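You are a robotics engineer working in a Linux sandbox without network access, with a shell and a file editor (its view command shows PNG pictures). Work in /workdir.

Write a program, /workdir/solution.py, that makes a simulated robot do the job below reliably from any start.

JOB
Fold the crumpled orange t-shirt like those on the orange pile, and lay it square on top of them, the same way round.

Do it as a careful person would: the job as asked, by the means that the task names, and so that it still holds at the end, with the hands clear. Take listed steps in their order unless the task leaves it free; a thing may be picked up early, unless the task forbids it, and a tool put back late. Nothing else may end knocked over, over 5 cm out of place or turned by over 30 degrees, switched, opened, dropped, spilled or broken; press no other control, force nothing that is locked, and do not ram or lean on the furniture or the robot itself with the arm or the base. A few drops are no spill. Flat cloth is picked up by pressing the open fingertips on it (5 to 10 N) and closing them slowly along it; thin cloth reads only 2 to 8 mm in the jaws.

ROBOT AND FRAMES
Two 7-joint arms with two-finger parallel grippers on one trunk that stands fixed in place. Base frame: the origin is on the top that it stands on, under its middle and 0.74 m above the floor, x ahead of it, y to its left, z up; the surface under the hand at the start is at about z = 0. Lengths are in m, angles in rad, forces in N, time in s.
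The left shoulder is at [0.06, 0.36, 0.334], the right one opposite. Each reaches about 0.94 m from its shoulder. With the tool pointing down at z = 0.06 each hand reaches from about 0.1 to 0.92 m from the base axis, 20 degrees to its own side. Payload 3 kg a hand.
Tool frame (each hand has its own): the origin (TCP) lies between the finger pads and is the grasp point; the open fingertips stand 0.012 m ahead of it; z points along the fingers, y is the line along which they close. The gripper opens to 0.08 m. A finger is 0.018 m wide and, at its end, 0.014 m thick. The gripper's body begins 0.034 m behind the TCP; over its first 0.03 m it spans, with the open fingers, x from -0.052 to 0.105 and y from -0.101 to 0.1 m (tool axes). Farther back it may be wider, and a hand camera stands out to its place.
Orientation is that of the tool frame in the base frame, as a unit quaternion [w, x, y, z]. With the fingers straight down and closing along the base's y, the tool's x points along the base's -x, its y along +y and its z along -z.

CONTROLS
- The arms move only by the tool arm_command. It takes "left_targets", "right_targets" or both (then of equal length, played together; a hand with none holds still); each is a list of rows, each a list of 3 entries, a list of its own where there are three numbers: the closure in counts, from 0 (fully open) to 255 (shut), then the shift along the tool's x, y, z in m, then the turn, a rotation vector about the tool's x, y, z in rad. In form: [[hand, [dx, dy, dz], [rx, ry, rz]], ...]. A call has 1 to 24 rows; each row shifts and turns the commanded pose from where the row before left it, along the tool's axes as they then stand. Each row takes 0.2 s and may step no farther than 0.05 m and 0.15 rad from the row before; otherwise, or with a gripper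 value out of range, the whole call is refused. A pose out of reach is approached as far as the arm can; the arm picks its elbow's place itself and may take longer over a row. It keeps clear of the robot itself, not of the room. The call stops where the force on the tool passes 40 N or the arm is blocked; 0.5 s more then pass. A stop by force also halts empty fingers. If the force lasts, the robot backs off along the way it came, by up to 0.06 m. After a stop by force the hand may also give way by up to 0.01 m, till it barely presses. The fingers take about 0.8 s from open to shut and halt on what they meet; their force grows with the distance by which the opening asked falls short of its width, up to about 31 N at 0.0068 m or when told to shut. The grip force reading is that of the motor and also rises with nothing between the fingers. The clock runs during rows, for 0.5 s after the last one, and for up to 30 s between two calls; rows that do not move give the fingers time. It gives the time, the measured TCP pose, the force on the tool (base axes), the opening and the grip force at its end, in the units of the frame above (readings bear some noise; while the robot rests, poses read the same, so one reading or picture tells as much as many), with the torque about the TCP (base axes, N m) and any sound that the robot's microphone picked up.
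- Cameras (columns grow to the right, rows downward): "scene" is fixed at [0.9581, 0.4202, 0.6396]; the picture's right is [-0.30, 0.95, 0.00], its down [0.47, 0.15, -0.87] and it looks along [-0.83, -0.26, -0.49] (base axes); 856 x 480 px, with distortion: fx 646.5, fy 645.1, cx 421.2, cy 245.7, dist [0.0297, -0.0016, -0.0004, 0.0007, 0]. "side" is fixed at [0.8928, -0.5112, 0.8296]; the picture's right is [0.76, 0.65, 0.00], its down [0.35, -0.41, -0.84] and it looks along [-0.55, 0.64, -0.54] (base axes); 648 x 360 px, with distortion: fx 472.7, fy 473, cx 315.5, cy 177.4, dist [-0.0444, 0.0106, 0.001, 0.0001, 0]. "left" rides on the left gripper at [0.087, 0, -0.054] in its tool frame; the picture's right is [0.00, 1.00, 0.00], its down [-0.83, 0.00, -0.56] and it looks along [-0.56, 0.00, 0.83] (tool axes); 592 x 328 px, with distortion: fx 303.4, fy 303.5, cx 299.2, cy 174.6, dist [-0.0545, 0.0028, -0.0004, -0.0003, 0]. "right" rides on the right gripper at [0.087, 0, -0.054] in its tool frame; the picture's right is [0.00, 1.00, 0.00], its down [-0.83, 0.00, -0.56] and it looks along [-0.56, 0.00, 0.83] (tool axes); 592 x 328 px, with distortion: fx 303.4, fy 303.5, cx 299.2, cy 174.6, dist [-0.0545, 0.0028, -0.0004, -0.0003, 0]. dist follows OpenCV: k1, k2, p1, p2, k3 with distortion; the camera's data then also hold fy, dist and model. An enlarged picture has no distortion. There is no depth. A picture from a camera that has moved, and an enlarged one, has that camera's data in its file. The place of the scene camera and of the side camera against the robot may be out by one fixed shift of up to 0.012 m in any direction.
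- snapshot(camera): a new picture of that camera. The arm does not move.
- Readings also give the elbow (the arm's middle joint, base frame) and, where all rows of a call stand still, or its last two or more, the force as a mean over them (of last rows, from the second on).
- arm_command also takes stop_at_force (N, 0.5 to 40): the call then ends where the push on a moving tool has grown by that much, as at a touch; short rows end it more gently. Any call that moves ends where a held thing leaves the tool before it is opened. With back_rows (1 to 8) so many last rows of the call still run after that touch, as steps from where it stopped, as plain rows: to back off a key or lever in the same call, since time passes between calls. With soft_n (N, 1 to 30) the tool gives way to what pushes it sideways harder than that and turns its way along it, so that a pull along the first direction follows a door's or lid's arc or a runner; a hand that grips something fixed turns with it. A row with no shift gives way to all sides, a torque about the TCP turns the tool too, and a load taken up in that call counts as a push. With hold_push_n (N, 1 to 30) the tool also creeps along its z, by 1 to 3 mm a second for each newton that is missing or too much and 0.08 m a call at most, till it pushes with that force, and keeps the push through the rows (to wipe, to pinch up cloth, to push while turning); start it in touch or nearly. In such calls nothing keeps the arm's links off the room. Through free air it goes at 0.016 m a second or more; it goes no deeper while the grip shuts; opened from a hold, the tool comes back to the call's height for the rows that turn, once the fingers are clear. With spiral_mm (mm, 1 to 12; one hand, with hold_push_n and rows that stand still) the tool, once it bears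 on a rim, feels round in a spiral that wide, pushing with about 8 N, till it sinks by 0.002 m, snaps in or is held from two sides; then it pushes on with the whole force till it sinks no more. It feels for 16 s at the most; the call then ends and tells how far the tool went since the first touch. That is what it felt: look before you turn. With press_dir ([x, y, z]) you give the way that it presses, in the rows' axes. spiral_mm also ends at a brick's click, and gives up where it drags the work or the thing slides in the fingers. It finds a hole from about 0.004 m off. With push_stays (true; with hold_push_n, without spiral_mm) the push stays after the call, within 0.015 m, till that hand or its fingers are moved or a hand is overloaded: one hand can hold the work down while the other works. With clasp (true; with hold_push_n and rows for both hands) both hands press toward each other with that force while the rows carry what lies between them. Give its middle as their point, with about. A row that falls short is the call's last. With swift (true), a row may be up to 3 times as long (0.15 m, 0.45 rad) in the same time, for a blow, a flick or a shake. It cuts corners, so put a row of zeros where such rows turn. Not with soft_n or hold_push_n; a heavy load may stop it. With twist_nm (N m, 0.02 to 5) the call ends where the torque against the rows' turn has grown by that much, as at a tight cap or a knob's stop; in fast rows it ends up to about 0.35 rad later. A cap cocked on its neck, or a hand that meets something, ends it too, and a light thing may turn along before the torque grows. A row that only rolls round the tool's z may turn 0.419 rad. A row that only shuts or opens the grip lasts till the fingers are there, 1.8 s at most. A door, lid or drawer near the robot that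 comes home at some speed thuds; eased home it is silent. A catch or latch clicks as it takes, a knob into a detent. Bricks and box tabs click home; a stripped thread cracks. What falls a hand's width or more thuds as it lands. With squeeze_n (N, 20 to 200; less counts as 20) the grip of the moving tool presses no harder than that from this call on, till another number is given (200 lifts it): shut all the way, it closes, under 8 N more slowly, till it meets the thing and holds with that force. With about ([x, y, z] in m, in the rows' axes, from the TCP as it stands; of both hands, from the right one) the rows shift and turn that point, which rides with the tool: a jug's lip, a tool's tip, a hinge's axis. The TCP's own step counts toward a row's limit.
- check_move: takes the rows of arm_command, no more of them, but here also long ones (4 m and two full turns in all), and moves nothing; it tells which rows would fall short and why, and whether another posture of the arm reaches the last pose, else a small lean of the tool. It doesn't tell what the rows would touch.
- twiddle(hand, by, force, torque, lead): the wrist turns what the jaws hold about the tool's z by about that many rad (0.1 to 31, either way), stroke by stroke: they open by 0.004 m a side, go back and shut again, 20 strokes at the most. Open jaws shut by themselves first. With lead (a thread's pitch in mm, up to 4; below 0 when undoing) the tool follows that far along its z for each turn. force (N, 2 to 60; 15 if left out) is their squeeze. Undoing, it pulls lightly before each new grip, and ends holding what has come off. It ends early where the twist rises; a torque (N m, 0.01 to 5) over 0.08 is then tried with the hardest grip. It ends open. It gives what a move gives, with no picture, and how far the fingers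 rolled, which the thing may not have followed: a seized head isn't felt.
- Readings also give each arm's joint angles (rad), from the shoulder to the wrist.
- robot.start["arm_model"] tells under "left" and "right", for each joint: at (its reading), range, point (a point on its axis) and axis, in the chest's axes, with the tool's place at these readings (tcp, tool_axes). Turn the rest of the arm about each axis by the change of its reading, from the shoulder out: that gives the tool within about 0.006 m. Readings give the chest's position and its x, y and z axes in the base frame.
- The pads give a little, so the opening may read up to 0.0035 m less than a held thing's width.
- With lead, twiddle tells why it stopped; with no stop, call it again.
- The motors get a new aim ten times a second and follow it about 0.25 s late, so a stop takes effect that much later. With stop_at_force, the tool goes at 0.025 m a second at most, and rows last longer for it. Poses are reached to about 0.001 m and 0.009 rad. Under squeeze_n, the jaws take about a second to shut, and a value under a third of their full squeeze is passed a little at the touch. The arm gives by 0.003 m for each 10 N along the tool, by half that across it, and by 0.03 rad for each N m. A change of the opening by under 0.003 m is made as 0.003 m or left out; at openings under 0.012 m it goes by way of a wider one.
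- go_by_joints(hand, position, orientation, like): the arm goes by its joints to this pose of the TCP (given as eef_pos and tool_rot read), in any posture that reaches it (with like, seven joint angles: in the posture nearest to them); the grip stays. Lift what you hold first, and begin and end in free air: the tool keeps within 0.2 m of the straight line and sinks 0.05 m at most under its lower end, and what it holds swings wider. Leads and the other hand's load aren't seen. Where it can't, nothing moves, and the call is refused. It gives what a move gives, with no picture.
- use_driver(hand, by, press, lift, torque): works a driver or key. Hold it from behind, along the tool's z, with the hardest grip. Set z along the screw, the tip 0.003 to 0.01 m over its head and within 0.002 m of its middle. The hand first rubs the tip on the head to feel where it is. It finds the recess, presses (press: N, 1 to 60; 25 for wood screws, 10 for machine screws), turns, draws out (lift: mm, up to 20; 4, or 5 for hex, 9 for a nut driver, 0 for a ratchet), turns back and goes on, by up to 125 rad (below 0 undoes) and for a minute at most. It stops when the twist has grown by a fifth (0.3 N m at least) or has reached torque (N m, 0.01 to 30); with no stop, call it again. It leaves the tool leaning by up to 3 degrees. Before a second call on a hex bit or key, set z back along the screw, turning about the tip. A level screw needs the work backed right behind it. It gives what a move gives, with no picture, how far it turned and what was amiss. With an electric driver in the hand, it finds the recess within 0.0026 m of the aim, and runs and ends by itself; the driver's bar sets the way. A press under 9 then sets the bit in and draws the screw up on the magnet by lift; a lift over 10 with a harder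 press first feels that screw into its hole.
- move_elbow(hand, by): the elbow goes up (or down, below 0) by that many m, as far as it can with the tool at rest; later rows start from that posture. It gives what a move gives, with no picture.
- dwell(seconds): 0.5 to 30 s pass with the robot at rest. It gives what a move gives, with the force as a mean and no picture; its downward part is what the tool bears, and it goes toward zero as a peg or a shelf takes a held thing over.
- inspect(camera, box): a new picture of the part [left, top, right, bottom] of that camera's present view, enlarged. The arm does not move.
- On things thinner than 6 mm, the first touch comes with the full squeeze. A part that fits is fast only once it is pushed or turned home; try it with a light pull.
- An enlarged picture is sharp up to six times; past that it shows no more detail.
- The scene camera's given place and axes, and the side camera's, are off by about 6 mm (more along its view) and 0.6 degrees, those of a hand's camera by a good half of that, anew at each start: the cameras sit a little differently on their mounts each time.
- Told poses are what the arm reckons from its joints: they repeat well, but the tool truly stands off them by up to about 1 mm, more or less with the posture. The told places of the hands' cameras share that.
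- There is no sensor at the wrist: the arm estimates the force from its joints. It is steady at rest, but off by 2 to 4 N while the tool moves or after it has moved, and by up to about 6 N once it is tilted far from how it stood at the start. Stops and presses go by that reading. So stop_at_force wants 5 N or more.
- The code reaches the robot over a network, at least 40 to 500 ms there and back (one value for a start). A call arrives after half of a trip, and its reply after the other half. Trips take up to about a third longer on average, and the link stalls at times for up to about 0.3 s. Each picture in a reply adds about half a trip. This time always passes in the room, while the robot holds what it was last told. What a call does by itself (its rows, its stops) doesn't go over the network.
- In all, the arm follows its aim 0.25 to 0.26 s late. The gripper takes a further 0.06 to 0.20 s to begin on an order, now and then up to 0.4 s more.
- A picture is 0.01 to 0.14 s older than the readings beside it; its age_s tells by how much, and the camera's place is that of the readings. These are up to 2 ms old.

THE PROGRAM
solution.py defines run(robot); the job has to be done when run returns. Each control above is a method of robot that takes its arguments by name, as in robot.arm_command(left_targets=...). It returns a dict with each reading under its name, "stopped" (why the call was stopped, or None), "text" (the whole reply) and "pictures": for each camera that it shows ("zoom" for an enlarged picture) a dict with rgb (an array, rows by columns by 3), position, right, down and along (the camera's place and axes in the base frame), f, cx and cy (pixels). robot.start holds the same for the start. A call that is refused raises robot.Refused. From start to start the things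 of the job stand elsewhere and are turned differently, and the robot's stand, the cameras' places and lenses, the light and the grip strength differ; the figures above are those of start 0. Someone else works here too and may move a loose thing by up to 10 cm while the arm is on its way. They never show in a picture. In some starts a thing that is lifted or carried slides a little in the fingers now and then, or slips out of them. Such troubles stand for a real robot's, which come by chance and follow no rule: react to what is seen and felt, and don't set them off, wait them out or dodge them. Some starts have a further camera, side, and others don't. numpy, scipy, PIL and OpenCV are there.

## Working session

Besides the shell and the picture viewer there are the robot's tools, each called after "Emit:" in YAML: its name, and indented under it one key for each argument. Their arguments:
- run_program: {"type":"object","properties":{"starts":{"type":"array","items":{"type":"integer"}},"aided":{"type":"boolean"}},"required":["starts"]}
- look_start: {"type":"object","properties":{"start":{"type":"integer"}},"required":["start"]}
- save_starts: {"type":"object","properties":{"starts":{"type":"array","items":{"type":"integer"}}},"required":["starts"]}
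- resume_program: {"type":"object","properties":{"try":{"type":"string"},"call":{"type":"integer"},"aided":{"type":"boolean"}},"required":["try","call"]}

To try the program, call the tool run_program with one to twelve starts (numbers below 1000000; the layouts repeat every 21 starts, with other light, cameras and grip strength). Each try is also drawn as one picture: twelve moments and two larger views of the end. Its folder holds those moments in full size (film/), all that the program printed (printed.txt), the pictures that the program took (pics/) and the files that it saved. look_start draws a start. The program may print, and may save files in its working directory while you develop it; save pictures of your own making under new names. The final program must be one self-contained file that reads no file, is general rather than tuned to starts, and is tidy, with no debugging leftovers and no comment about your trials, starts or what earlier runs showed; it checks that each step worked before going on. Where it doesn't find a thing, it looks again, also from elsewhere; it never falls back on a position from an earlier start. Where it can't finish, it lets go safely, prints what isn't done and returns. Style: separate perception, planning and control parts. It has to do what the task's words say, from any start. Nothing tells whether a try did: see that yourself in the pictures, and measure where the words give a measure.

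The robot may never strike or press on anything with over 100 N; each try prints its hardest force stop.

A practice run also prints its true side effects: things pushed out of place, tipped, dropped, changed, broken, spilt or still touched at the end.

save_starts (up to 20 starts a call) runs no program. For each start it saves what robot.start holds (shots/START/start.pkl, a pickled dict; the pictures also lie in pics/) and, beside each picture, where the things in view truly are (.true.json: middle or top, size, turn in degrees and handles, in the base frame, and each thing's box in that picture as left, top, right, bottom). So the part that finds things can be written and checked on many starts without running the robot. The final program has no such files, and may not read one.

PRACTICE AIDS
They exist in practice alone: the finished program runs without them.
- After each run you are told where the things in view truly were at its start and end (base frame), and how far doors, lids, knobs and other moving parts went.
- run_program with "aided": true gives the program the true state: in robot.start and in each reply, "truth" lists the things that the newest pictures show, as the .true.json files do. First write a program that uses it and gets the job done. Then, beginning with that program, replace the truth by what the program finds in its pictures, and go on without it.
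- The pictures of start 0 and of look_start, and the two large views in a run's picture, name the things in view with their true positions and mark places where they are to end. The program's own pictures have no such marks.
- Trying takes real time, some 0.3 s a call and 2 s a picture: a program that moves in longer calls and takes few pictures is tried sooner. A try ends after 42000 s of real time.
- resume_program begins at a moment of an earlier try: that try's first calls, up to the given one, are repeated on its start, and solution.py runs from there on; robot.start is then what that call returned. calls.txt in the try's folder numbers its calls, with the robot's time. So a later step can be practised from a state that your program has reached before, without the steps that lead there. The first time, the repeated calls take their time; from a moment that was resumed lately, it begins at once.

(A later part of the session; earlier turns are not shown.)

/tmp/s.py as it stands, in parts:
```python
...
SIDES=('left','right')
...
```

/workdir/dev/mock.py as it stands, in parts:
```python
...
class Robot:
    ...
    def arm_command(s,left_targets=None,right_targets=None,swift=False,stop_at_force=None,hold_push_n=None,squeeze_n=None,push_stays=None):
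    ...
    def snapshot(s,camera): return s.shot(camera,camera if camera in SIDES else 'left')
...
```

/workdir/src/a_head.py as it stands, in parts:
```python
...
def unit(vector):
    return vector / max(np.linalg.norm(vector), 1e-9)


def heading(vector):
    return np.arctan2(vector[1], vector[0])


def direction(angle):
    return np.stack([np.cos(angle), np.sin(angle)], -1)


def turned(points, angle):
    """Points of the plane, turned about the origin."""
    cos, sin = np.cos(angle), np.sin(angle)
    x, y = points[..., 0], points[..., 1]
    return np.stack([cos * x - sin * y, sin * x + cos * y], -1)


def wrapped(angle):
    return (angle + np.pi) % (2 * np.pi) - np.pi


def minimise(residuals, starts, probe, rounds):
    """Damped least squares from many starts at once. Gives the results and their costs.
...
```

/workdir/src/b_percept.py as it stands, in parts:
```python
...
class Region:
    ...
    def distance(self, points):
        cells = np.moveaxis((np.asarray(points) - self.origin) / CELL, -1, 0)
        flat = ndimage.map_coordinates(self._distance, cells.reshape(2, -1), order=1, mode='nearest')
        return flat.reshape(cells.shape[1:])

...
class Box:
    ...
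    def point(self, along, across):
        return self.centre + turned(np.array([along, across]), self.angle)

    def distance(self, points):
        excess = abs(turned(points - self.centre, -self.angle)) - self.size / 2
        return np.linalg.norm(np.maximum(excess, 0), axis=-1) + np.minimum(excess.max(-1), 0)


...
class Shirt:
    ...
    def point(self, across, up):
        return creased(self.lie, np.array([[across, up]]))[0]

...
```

View /tmp/tops.png

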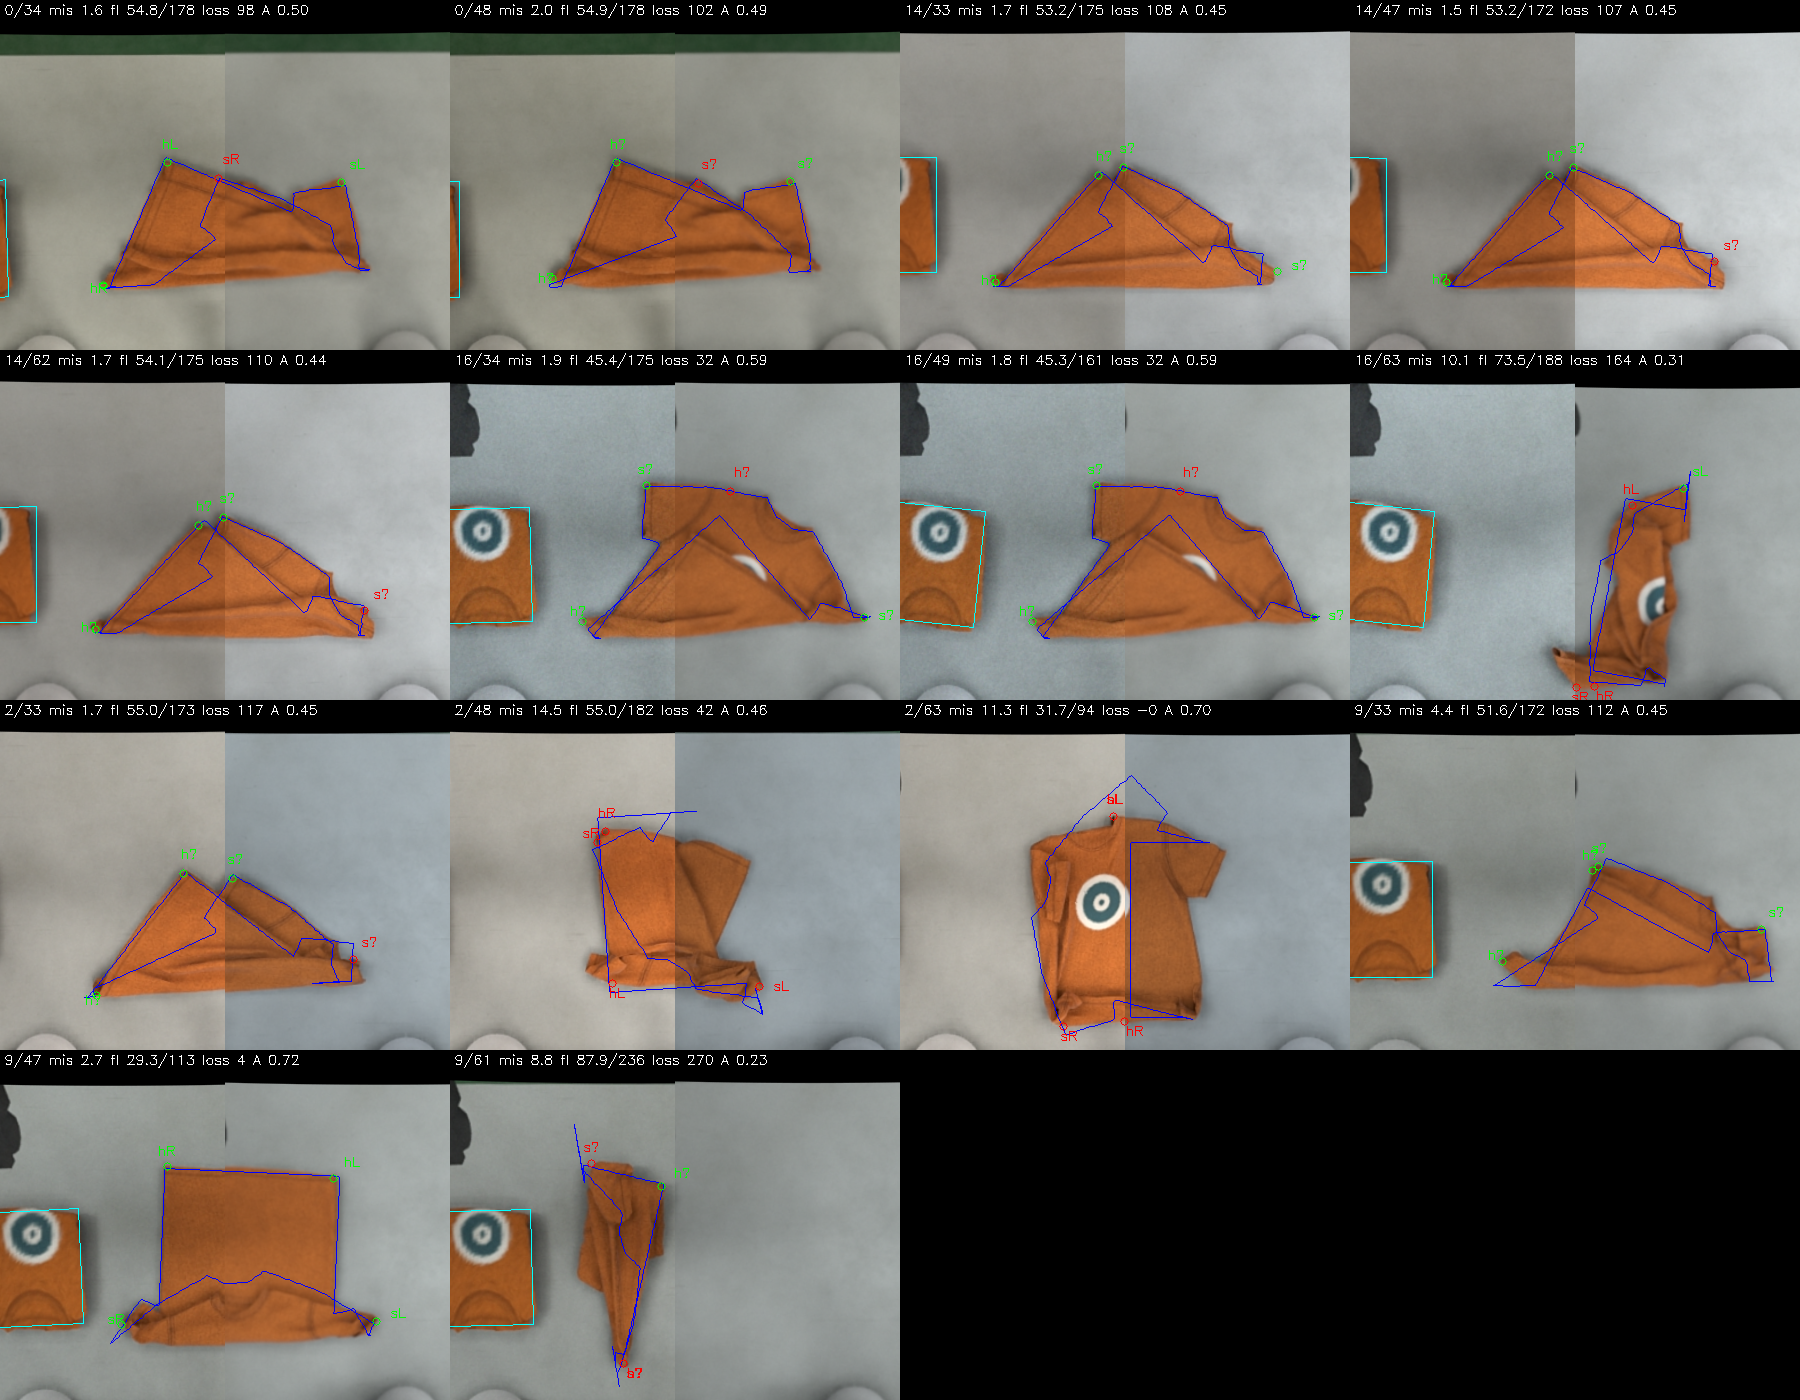

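```bash
cd /workdir; cat > src/c_plan.py <<'E'
# ======================================================================== planning

DOWN = np.diag([-1.0, 1.0, -1.0])
OPEN = 0.08
FIXED, PRESSING, HOLDING, LOOSE = (0, 0, 0), (0.35, 0.2, 0.03), (0.3, 0.3, 0.3), (1.0, 0.6, 0.6)


def attitude(yaw, lean):
    """Tool axes for fingers that point down, turned by yaw and then tipped toward lean (x, y in rad)."""
    zero = np.zeros_like(yaw)
    tip = Rotation.from_rotvec(np.stack([lean[..., 1], -lean[..., 0], zero], -1).reshape(-1, 3))
    turn = Rotation.from_rotvec(np.stack([zero, zero, yaw], -1).reshape(-1, 3))
    return (tip * turn).as_matrix().reshape(np.shape(yaw) + (3, 3)) @ DOWN


def at(point, height):
    return np.array([point[0], point[1], height])


class Key:
    """A pose on a hand's route: x, y, z, yaw and lean.

    The planner may change yaw, pitch and roll by about their slack and the position by about roam.
    The yaw of a key with a grasp counts from that grasp's yaw, so that the cloth isn't wrung.
    """

    def __init__(self, position, yaw=0.0, lean=(0.0, 0.0), slack=LOOSE, grasp=None, roam=0.0):
        self.wanted = np.array([*position, yaw, *lean], float)
        self.pose = self.wanted.copy()
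        self.slack = np.array([roam] * 3 + list(slack), float)
        self.grasp = grasp

    def moved(self, position):
        """The same attitude at another place."""
        return Twin(self, np.asarray(position) - self.wanted[:3])


@dataclass(eq=False)
class Twin:
    """A key that shares the attitude of another one."""
    key: Key
    shift: np.ndarray

    @property
    def pose(self):
        return self.key.pose + np.append(self.shift, np.zeros(3))


@dataclass
class Leg:
    """A straight stretch of a route. Hands without a key stay; ease starts and ends it gently."""
    stage: str
    keys: dict
    speed: float = 0.45
    opening: float = None
    ease: bool = False


@dataclass
class Route:
    legs: list = field(default_factory=list)
    cost: float = 0.0

    def add(self, *arguments, **options):
        self.legs.append(Leg(*arguments, **options))

    def last(self, side):
        return [leg.keys[side] for leg in self.legs if side in leg.keys][-1]

    def stage(self, *names):
        return [leg for leg in self.legs if leg.stage in names]


class ArmModel:
    """Both arms: follows tool paths by least joint motion and tells where they would run into trouble."""
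    HAND_BALLS = np.array([[0, 0, -0.25, 0.05], [0, 0, -0.185, 0.05], [0, 0, -0.12, 0.05],
                           *[[0, y, -0.066, 0.036] for y in (-0.072, -0.024, 0.024, 0.072)],
                           [0.05, 0, -0.07, 0.022], [0.088, 0, -0.056, 0.022], [-0.036, 0, -0.08, 0.02],
                           [0, -0.03, -0.01, 0.02], [0, 0.03, -0.01, 0.02]])
    HAND_CORNERS = np.array([*[[x, y, -0.034] for x in (-0.025, 0.025) for y in (-0.101, 0, 0.101)],
                             [0.105, 0, -0.04], [-0.052, 0, -0.045]])
    MAST_BALLS = np.array([[-0.12 * z, 0, z] for z in np.arange(0.05, 0.8, 0.07)])
    ARM_RADII = np.array([0.095, 0.075] + [0.065] * 5 + [0.06] * 7)
    GAP = 0.035

    def __init__(self, start):
        def part(name):
            return np.array([start['arm_model'][side][name] for side in SIDES], float)

        chest, axes = np.array(start['chest position']), np.array(start['chest axes'])
        points = chest + np.concatenate([part('point'), part('tcp')[:, None]], 1) @ axes
        self.shoulders, self.links = points[:, 0], np.diff(points, axis=1)
        self.rest, self.axes = part('at'), part('axis') @ axes
        self.tool = (part('tool_axes') @ axes).swapaxes(1, 2)
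        self.cross = np.cross(np.eye(3), self.axes[..., None, :])
        self.low, self.high = part('range')[..., 0] + 0.14, part('range')[..., 1] - 0.12
        self.low[:, 3], self.low[:, 5] = 0.62, 0.38     # an arm stays bent and its wrist unflipped

    def easy_yaw(self, side, position):
        """The yaw in the middle of the wrist's range."""
        return heading(position - self.shoulders[SIDES.index(side)]) - SIGN[side] * np.pi / 4

    def pose_of(self, side, position, axes):
        lean = unit(axes[:2, 2]) * np.arccos(np.clip(-axes[2, 2], -1, 1))
        easy = self.easy_yaw(side, position)
        yaw = heading((attitude(0.0, lean) @ DOWN).T @ -axes[:, 0])
        return np.array([*position, easy + wrapped(yaw - easy), *lean])

    def _forward(self, joints):
        """The joints' places and then the TCP, the joints' axes, and the tool's axes."""
        angle = (joints - self.rest)[..., None, None]
        frames = np.eye(3) + np.sin(angle) * self.cross + (1 - np.cos(angle)) * (self.cross @ self.cross)
        for index in range(1, 7):
            frames[..., index, :, :] = frames[..., index - 1, :, :] @ frames[..., index, :, :]
        links = np.einsum('...ij,...j->...i', frames, self.links)
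        points = self.shoulders[:, None] + np.cumsum(np.insert(links, 0, 0, axis=-2), -2)
        return points, np.einsum('...ij,...j->...i', frames, self.axes), frames[..., -1, :, :] @ self.tool

    def _track(self, joints, positions, tools):
        """The joint angles along paths given as (path, time, hand, ...)."""
        joints, history = np.broadcast_to(joints, (len(positions), 2, 7)), []
        for position, tool in zip(positions.swapaxes(0, 1), tools.swapaxes(0, 1)):
            for _ in range(2):
                points, axes, now = self._forward(joints)
                error = np.concatenate([position - points[..., -1, :], np.cross(now, tool, axis=-2).sum(-1) / 2], -1)
                jacobian = np.concatenate([np.cross(axes, points[..., -1:, :] - points[..., :-1, :]), axes], -1)
                square = jacobian.swapaxes(-1, -2) @ jacobian + 6e-4 * np.eye(6)
                joints = joints + (jacobian @ np.linalg.solve(square, error[..., None]))[..., 0].clip(-0.5, 0.5)
            history.append(joints)
        return np.stack(history, 1)

    def _balls(self, points, axes):
        """Centres of the balls that cover each arm from its base to its wrist."""
        shoulder, upper, elbow, wrist = (points[..., index, :] for index in (0, 2, 3, 5))
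        balls = [shoulder * [1, 1, 0.15], shoulder * [1, 1, 0.6]]
        balls += [shoulder + side * 0.055 * axes[..., 1, :] for side in (-1, 1)]
        balls += [shoulder + share * (upper - shoulder) for share in (0.35, 0.7, 1)]
        balls += [elbow + side * 0.05 * axes[..., 3, :] for side in (-1, 1)]
        balls += [elbow + share * (wrist - elbow) for share in (0.25, 0.5, 0.75)]
        balls += [wrist + side * 0.03 * axes[..., 5, :] for side in (-1, 1)]
        return np.stack(balls, -2)

    def troubles(self, joints, poses, pile):
        """For paths (path, time, hand, pose): by how much each kind of margin is missed, 1 being little."""
        def excess(amounts):
            return np.linalg.norm(np.maximum(amounts, 0).reshape(poses.shape[:2] + (-1,)), axis=-1)

        def crowding(first, second, reach):
            squares = ((first ** 2).sum(-1)[..., None] + (second ** 2).sum(-1)[..., None, :]
                       - 2 * first @ second.swapaxes(-1, -2))
            return excess(reach + self.GAP - np.sqrt(np.maximum(squares, 0)))

        positions, tools = poses[..., :3], attitude(poses[..., 3], poses[..., 4:])
        joints = self._track(joints, positions, tools)
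        points, axes, _ = self._forward(joints)
        hand, corners = (positions[..., None, :] + local[:, :3] @ tools.swapaxes(-1, -2)
                         for local in (self.HAND_BALLS, self.HAND_CORNERS))
        arm, hand_radii = self._balls(points, axes), self.HAND_BALLS[:, 3]
        whole, radii = np.concatenate([arm, hand], -2), np.append(self.ARM_RADII, hand_radii)
        kinds = [excess(np.maximum(self.low - joints, joints - self.high)) / 0.03,
                 excess(np.linalg.norm(points[..., -1, :] - positions, axis=-1) - 0.006) / 0.004,
                 crowding(whole[:, :, 0], whole[:, :, 1], radii[:, None] + radii) / 0.005,
                 crowding(hand, arm[..., :7, :], hand_radii[:, None] + self.ARM_RADII[:7] - 0.01) / 0.005,
                 crowding(whole, self.MAST_BALLS, radii[:, None] + 0.04) / 0.005,
                 excess(0.015 - corners[..., 2]) / 0.003]
        if pile is not None:
            above = corners[..., 2] - PILE_HEIGHT
            kinds.append(excess(0.015 - np.maximum(pile.distance(corners[..., :2]), above)) / 0.003)
            # Past the pile the room is unknown: nothing goes there low down or beside the shoulder.
            past = whole[..., 1] + radii - max(pile.centre[1] + 0.17, self.shoulders[0, 1] + 0.14)
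            unknown = np.maximum(0.12 - (whole[..., 2] - radii), 0.08 - (whole[..., 0] - radii))
            kinds.append(excess(np.minimum(past, unknown)) / 0.01)
        return np.stack(kinds, -1)


class RouteFitter:
    """Sets the free parts of a route's keys so that both arms can follow it clear of everything."""
    PROBE = np.array([0.002] * 3 + [0.01] * 3)

    def __init__(self, model, route, poses, joints, pile):
        self.model, self.route, self.joints, self.pile = model, route, joints, pile
        self.keys, self.sides = [Key(pose[:3], pose[3], pose[4:], FIXED) for pose in poses], list(SIDES)
        self.tracks = [[(index, np.zeros(6)) for index in range(2)]]
        for leg in route.legs:
            self.tracks.append([self._enter(side, leg.keys[side]) if side in leg.keys else before
                                for side, before in zip(SIDES, self.tracks[-1])])
        self.wanted = np.array([key.wanted for key in self.keys])
        self.slack = np.array([key.slack for key in self.keys])
        self.free = self.slack > 0
        self.grasps = np.array([self.keys.index(key.grasp) if key.grasp else -1 for key in self.keys])
        self.index, self.shifts = (np.array([[entry[part] for entry in row] for row in self.tracks])
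                                   for part in (0, 1))
        self.starts = np.array([self._first_guess(flips) for flips in ((0, 0), (0, 1), (1, 0), (1, 1))])
        steps = abs(np.diff(self.starts[:, self.index] + self.shifts, axis=1))
        needed = np.maximum(np.linalg.norm(steps[..., :3], axis=-1) / 0.1, steps[..., 3] / 0.5).max((0, 2))
        self.times = np.concatenate([leg + np.arange(1, count + 1) / count
                                     for leg, count in enumerate(np.ceil(needed + 1e-6))])

    def _enter(self, side, key):
        key, shift = (key.key, key.shift) if isinstance(key, Twin) else (key, np.zeros(3))
        for entry in (key.grasp, key):
            if entry is not None and entry not in self.keys:
                self.keys.append(entry)
                self.sides.append(side)
        return self.keys.index(key), np.append(shift, np.zeros(3))

    def _first_guess(self, flips):
        """The wanted poses with each hand's jaws either way round."""
        poses = self.wanted.copy()
        for index, (side, grasp) in enumerate(zip(self.sides, self.grasps)):
            if grasp >= 0:
                poses[index, 3] += poses[grasp, 3]
            elif self.free[index, 3]:
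                off = wrapped(2 * (poses[index, 3] - self.model.easy_yaw(side, poses[index, :3]))) / 2
                flip = flips[SIDES.index(side)] and index in self.grasps
                poses[index, 3] = self.model.easy_yaw(side, poses[index, :3]) + off - flip * np.pi * np.sign(off)
        return poses

    def _poses(self, unknowns):
        poses = np.tile(self.starts[0], (len(unknowns), 1, 1))
        poses[:, self.free] = unknowns
        return poses

    def _troubles(self, poses):
        corners = poses[:, self.index] + self.shifts
        leg = np.ceil(self.times - 1e-9).astype(int)
        share = (leg - self.times)[:, None, None]
        return self.model.troubles(self.joints, corners[:, leg] * (1 - share) + corners[:, leg - 1] * share, self.pile)

    def _residuals(self, unknowns):
        poses = self._poses(unknowns.reshape(-1, unknowns.shape[-1]))
        off = poses - self.wanted
        off[..., 3] = np.where(self.grasps >= 0, off[..., 3] - poses[:, self.grasps, 3], wrapped(2 * off[..., 3]) / 2)
        off[..., 4:] = turned(off[..., 4:], -poses[..., 3])
        values = np.hstack([off[:, self.free] / self.slack[self.free], self._troubles(poses).reshape(len(poses), -1)])
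        return values.reshape(unknowns.shape[:-1] + (-1,))

    def fit(self):
        """The route with its keys set, or None if the arms can't follow it."""
        probe = np.tile(self.PROBE, (len(self.keys), 1))[self.free]
        results = np.unique(self.starts[:, self.free], axis=0)
        for keep, rounds in ((2, 3), (1, 12)):
            results, costs = minimise(self._residuals, results, probe, rounds)
            results = results[np.argsort(costs)[:keep]]
        poses = self._poses(results)
        for key, pose in zip(self.keys, poses[0]):
            key.pose = pose
        self.route.cost = costs.min()
        return self.route if self._troubles(poses).max() < 2.5 else None


@dataclass
class Spot:
    """Where to pinch: the jaws close across the way inward, from that opening, on cloth that high."""
    point: np.ndarray
    inward: np.ndarray
    height: float = 0.0
    opening: float = 0.05

    @classmethod
    def at_corner(cls, point, inward):
        return cls(point + 0.022 * inward, inward)


class Planner:
    """Draws up the routes of the job's moves, in a work area beside the pile."""
    HANG_HEIGHT = 0.62
    RELEASE_HEIGHT = 0.02

    def __init__(self, pile):
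        self.pile = pile
        self.middle = min(0.0, pile.centre[1] - 0.38)
        self.hem_line = np.clip(pile.centre[0] - 0.1, 0.19, 0.24)
        self.trail_line = 0.42

    @staticmethod
    def look_keys(shift=0.0):
        return {side: Key((0.363, SIGN[side] * 0.2 + shift, 0.64), 0.0, (-0.35, 0.0), FIXED) for side in SIDES}

    @staticmethod
    def _travel(route, stage, starts, goals, **options):
        """Through free air, by way of a point that the planner may move."""
        middle = {side: (starts[side] + goals[side].pose[:3]) / 2 for side in goals}
        route.add(stage, {side: Key(middle[side], goals[side].wanted[3] / 2 * (goals[side].grasp is not None),
                                    grasp=goals[side].grasp, roam=0.08) for side in goals}, **options)
        route.add(stage, goals, **options)

    def _reach(self, route, spots, places):
        """Down to the spots from above. Gives the grasps."""
        grasps = {side: Key(at(spot.point, spot.height + 0.021), heading(spot.inward), slack=PRESSING)
                  for side, spot in spots.items()}
        above = {side: Key(key.pose[:3] + [0, 0, 0.09], grasp=key, slack=HOLDING) for side, key in grasps.items()}
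        opening = max(spot.opening for spot in spots.values())
        route.add('reach', {side: Key((places[side] + key.pose[:3]) / 2, grasp=grasps[side], roam=0.08)
                            for side, key in above.items()}, speed=0.6, opening=opening)
        route.add('reach', above, speed=0.6)
        route.add('reach', {side: key.moved(key.pose[:3] + [0, 0, 0.03]) for side, key in grasps.items()}, speed=0.3)
        route.add('reach', grasps, speed=0.15)
        return grasps

    def _leave(self, route, sides, goals):
        """Let go, rise clear of the cloth and go on to the goals."""
        ends = {side: route.last(side) for side in sides}
        route.add('leave', ends, opening=0.035)
        route.add('leave', {side: key.moved(key.pose[:3] + [0, 0, 0.04]) for side, key in ends.items()}, speed=0.2)
        above = {side: Key(key.pose[:3] + [0, 0, 0.13], key.wanted[3], key.wanted[4:], LOOSE, key.grasp)
                 for side, key in ends.items()}
        route.add('leave', above)
        if goals:
            route.add('leave', {side: Key((key.pose[:3] + goals[side].pose[:3]) / 2, roam=0.08)
                                for side, key in above.items()}, speed=0.6, opening=OPEN)
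            route.add('leave', goals, speed=0.6)

    def to_look(self, places, shift=0.0):
        route, goals = Route(), self.look_keys(shift)
        route.add('leave', {side: Key(at((places[side] + key.pose[:3]) / 2, max(places[side][2], 0.4)), roam=0.08)
                            for side, key in goals.items()}, speed=0.6, opening=OPEN)
        route.add('leave', goals, speed=0.6)
        return route

    def trail(self, spot, places, let_go):
        """The right hand hangs the cloth up and lowers it slantwise, so that its lowest point trails."""
        route = Route()
        route.add('reach', {'left': Key((0.40, 0.38, 0.58), 0.0, (-0.3, -0.4), FIXED)}, speed=0.6)
        grasp = self._reach(route, {'right': spot}, places)['right']
        start = np.array([self.trail_line, self.middle + 0.1])
        turn = wrapped(2 * (np.pi / 2 - heading(spot.inward))) / 2
        route.add('lift', {'right': Key(at((2 * spot.point + start) / 3, 0.33), turn / 2, grasp=grasp)})
        top = Key(at(start, self.HANG_HEIGHT), turn, grasp=grasp)
        route.add('lift', {'right': top}, speed=0.3, ease=True)
        for height in (0.2, 0.05)[:1 + let_go]:
            place = at(start - LEFTWARD * (self.HANG_HEIGHT - height) * 0.95, height)
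            route.add('lay', {'right': Key(place, turn, grasp=grasp)}, speed=0.35)
        if let_go:
            self._leave(route, ['right'], None)
        return route

    def spread(self, spots, places, span, depth, toward_robot):
        """Both hands hang the cloth up by two points about span apart and lay it down, dragging it.

        The cloth hangs depth below them. A hand without a spot holds its point already.
        """
        route = Route()
        grasps = self._reach(route, spots, places)
        points = {side: spots[side].point if side in spots else places[side][:2] for side in SIDES}
        swing = wrapped(np.pi / 2 - heading(points['left'] - points['right']))
        way = -AHEAD if toward_robot else AHEAD
        end = self.hem_line + 0.015 if toward_robot else min(0.27 + depth + 0.04, self.hem_line + 0.42)
        start = end - way[0] * (depth + 0.05)

        def yaw(side, share=1.0, extra=0.0):
            """Turned so far toward the yaw at which the pleat in the jaws points at the other hand."""
            if side not in spots:
                return -SIGN[side] * np.pi / 2 + extra
            facing = -SIGN[side] * np.pi / 2 - swing
            return share * (swing + wrapped(2 * (facing - heading(spots[side].inward))) / 2) + extra

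        def keys(x, z, pitch=0.0, toe=0.0, slack=HOLDING):
            return {side: Key((x, self.middle + SIGN[side] * span / 2, z),
                              yaw(side, extra=-SIGN[side] * way[0] * toe), -way * pitch, slack, grasps.get(side))
                    for side in SIDES}

        hang = keys(np.clip(start, 0.3, 0.66), depth + 0.07, slack=LOOSE)
        route.add('lift', {side: Key(at(points[side] * 0.75 + hang[side].pose[:2] * 0.25,
                                        max(0.55 * depth, places[side][2] * (side not in spots))),
                                     yaw(side, 0.25), grasp=grasps.get(side)) for side in SIDES}, speed=0.35)
        route.add('lift', hang, speed=0.35)
        for rise in (0.09, 0.0):
            route.add('lay', {side: key.moved(key.pose[:3] + [0, 0, rise]) for side, key in hang.items()}, speed=0.7)
        route.add('lay', keys(start, depth + 0.03, slack=LOOSE), speed=0.2, ease=True)
        route.add('lay', keys(end - way[0] * 0.08, 0.07, 0.3), speed=0.35)
        route.add('lay', keys(end, self.RELEASE_HEIGHT, 0.25, 0.4), speed=0.15)
        self._leave(route, SIDES, self.look_keys())
        return route

    def fold(self, spots, places, crease, inward, turns):
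        """Both hands carry their spots in arcs over a crease, given by a point and the way across it."""
        route = Route()
        grasps = self._reach(route, spots, places)
        for angle in np.array([0.2, 0.4, 0.6, 0.8, 1.0]) * np.pi:
            keys = {}
            for side, spot in spots.items():
                radius = (crease - spot.point) @ inward
                height = self.RELEASE_HEIGHT + 0.004 * angle + 0.8 * radius * np.sin(angle)
                keys[side] = Key(at(spot.point + inward * radius * (1 - np.cos(angle)), height),
                                 turns[side] * angle / np.pi, -inward * 0.1 * angle, HOLDING, grasps[side])
            route.add('lift' if angle < np.pi / 2 else 'lay', keys, speed=0.22)
        self._leave(route, SIDES, self.look_keys())
        return route

    def turn_onto_pile(self, spots, places, packet, ends):
        """Both hands lift the packet by its fold and lay it from the pile's collar end to the given ends."""
        route = Route()
        grasps = self._reach(route, spots, places)
        turn = wrapped(self.pile.angle - packet.angle)
        way, length = direction(self.pile.angle), packet.size[0] - 0.02

        def keys(points, z, share=1.0, pitch=0.0):
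            return {side: Key(at(points[side], z), share * turn, -way * pitch, HOLDING, grasps[side]) for side in SIDES}

        def back(distance):
            return {side: end - way * distance for side, end in ends.items()}

        raised = {side: spot.point + direction(packet.angle) * 0.6 * length for side, spot in spots.items()}
        route.add('lift', keys(raised, 0.8 * length, 0.0), speed=0.3)
        route.add('lift', keys(raised, length + 0.11, 0.0), speed=0.25)
        route.add('lay', keys(back(length - 0.07), length + 0.11, pitch=0.3), speed=0.25, ease=True)
        route.add('lay', keys(back(length + 0.01), PILE_HEIGHT + length + 0.035, pitch=0.5), speed=0.12, ease=True)
        route.add('lay', keys(back(0.06), PILE_HEIGHT + 0.075, pitch=0.45), speed=0.2)
        route.add('lay', keys(ends, PILE_HEIGHT + 0.035, pitch=0.3), speed=0.1)
        self._leave(route, SIDES, self.look_keys())
        return route


E
cat > src/d_control.py <<'E'
# ======================================================================== control

class Mishap(Exception):
    """A move didn't work out; the job has to look again."""


class Hands:
    """Sends routes to the robot and checks what comes of them."""
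    ROW_TIME = 0.2
    MOST_ROWS = 24

    def __init__(self, robot):
        self.robot, self.state = robot, robot.start
        self.model = ArmModel(robot.start)
        self.aim = {side: self._measured(side) for side in SIDES}
        self.opening = {side: min(self.state[side + '_width'], OPEN) for side in SIDES}

    def _measured(self, side):
        w, x, y, z = self.state[side + '_tool_rot']
        axes = Rotation.from_quat([x, y, z, w]).as_matrix()
        return self.model.pose_of(side, np.array(self.state[side + '_eef_pos']), axes)

    @property
    def places(self):
        return {side: self.aim[side][:3].copy() for side in SIDES}

    def fit(self, route, pile):
        joints = np.array([self.state[side + '_joint angles'] for side in SIDES])
        return RouteFitter(self.model, route, [self.aim[side] for side in SIDES], joints, pile).fit()

    def _send(self, rows, **options):
        """Plays rows, each {side: (pose, opening)}. Tells whether the hands came to their end."""
        targets, largest = {}, 0.0
        for side in rows[0]:
            poses = np.array([self.aim[side]] + [row[side][0] for row in rows])
            axes = attitude(poses[:, 3], poses[:, 4:])
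            shifts = np.einsum('rji,rj->ri', axes[:-1], np.diff(poses[:, :3], axis=0))
            turns = Rotation.from_matrix(axes[:-1].swapaxes(1, 2) @ axes[1:]).as_rotvec()
            largest = max(largest, np.linalg.norm(shifts, axis=1).max() / 0.05, np.linalg.norm(turns, axis=1).max() / 0.15)
            targets[side + '_targets'] = [[round(255 * (1 - row[side][1] / OPEN)), shift.round(6).tolist(), turn.round(6).tolist()]
                                          for row, shift, turn in zip(rows, shifts, turns)]
        if largest > 0.99:
            options['swift'] = True
        self.state = self.robot.arm_command(**targets, **options)
        arrived = not self.state['stopped']
        for side, (pose, opening) in rows[-1].items():
            self.aim[side], self.opening[side] = pose, opening
            off = self._measured(side) - pose
            arrived &= np.linalg.norm(off[:3]) < 0.02 and abs(wrapped(off[3])) + np.linalg.norm(off[4:]) < 0.15
        if not arrived or 'hold_push_n' in options:
            self.aim.update({side: self._measured(side) for side in rows[0]})
        return arrived

    def _rows(self, legs, shifts):
        now = {side: (self.aim[side], self.opening[side]) for side in SIDES if any(side in leg.keys for leg in legs)}
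        rows = []
        for leg in legs:
            steps = {side: key.pose + np.append(shifts.get(side, np.zeros(3)), np.zeros(3)) - now[side][0]
                     for side, key in leg.keys.items()}
            haste = 1.6 if leg.ease else 1.0
            count = max(int(np.ceil(max(np.linalg.norm(step[:3]) / min(leg.speed * self.ROW_TIME, 0.14 / haste),
                                        (abs(step[3]) + np.linalg.norm(step[4:])) * haste / 0.4, 1e-3)))
                        for step in steps.values())
            shares = np.arange(1, count + 1) / count
            for share in (1 - np.cos(np.pi * shares)) / 2 if leg.ease else shares:
                rows.append({side: (pose + share * steps[side], opening if leg.opening is None else leg.opening)
                             if side in steps else (pose, opening) for side, (pose, opening) in now.items()})
            now = rows[-1]
        return rows

    def follow(self, legs, shifts=None):
        """Goes along legs; shifts moves each hand's keys."""
        rows = self._rows(legs, shifts or {})
        for first in range(0, len(rows), self.MOST_ROWS):
            if not self._send(rows[first:first + self.MOST_ROWS]):
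                raise Mishap(self.state['stopped'] or 'a hand fell short')

    def holds(self, side):
        return self.opening[side] == 0 and self.state[side + '_width'] > 0.0006

    def require_hold(self, sides):
        for side in sides:
            if not self.holds(side):
                raise Mishap(f'the {side} hand holds no cloth')

    def pinch(self, sides):
        """Presses the open fingertips on the cloth and shuts them along it."""
        rest = {side: (self.aim[side], self.opening[side]) for side in sides}
        self._send([rest] * 4 + [{side: (self.aim[side], 0.0) for side in sides}], hold_push_n=7)
        self.require_hold(sides)

    def stretch(self, most):
        """Moves the hands apart till the cloth between them is taut. Gives their distance then."""
        apart = self.aim['left'][:3] - self.aim['right'][:3]
        step = np.append(unit(apart) * max(most - np.linalg.norm(apart), 0.002) / 2, np.zeros(3))
        count = int(np.ceil(np.linalg.norm(step) / 0.045))
        self._send([{side: (self.aim[side] + SIGN[side] * step * (row + 1) / count, 0.0) for side in SIDES}
                    for row in range(count)], stop_at_force=5)
        self.require_hold(SIDES)
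        return np.linalg.norm(self.aim['left'][:3] - self.aim['right'][:3])

    def pictures(self, sides):
        return [self.robot.snapshot(camera=side)['pictures'][side] for side in sides]


E
```

```text
(no output)
```

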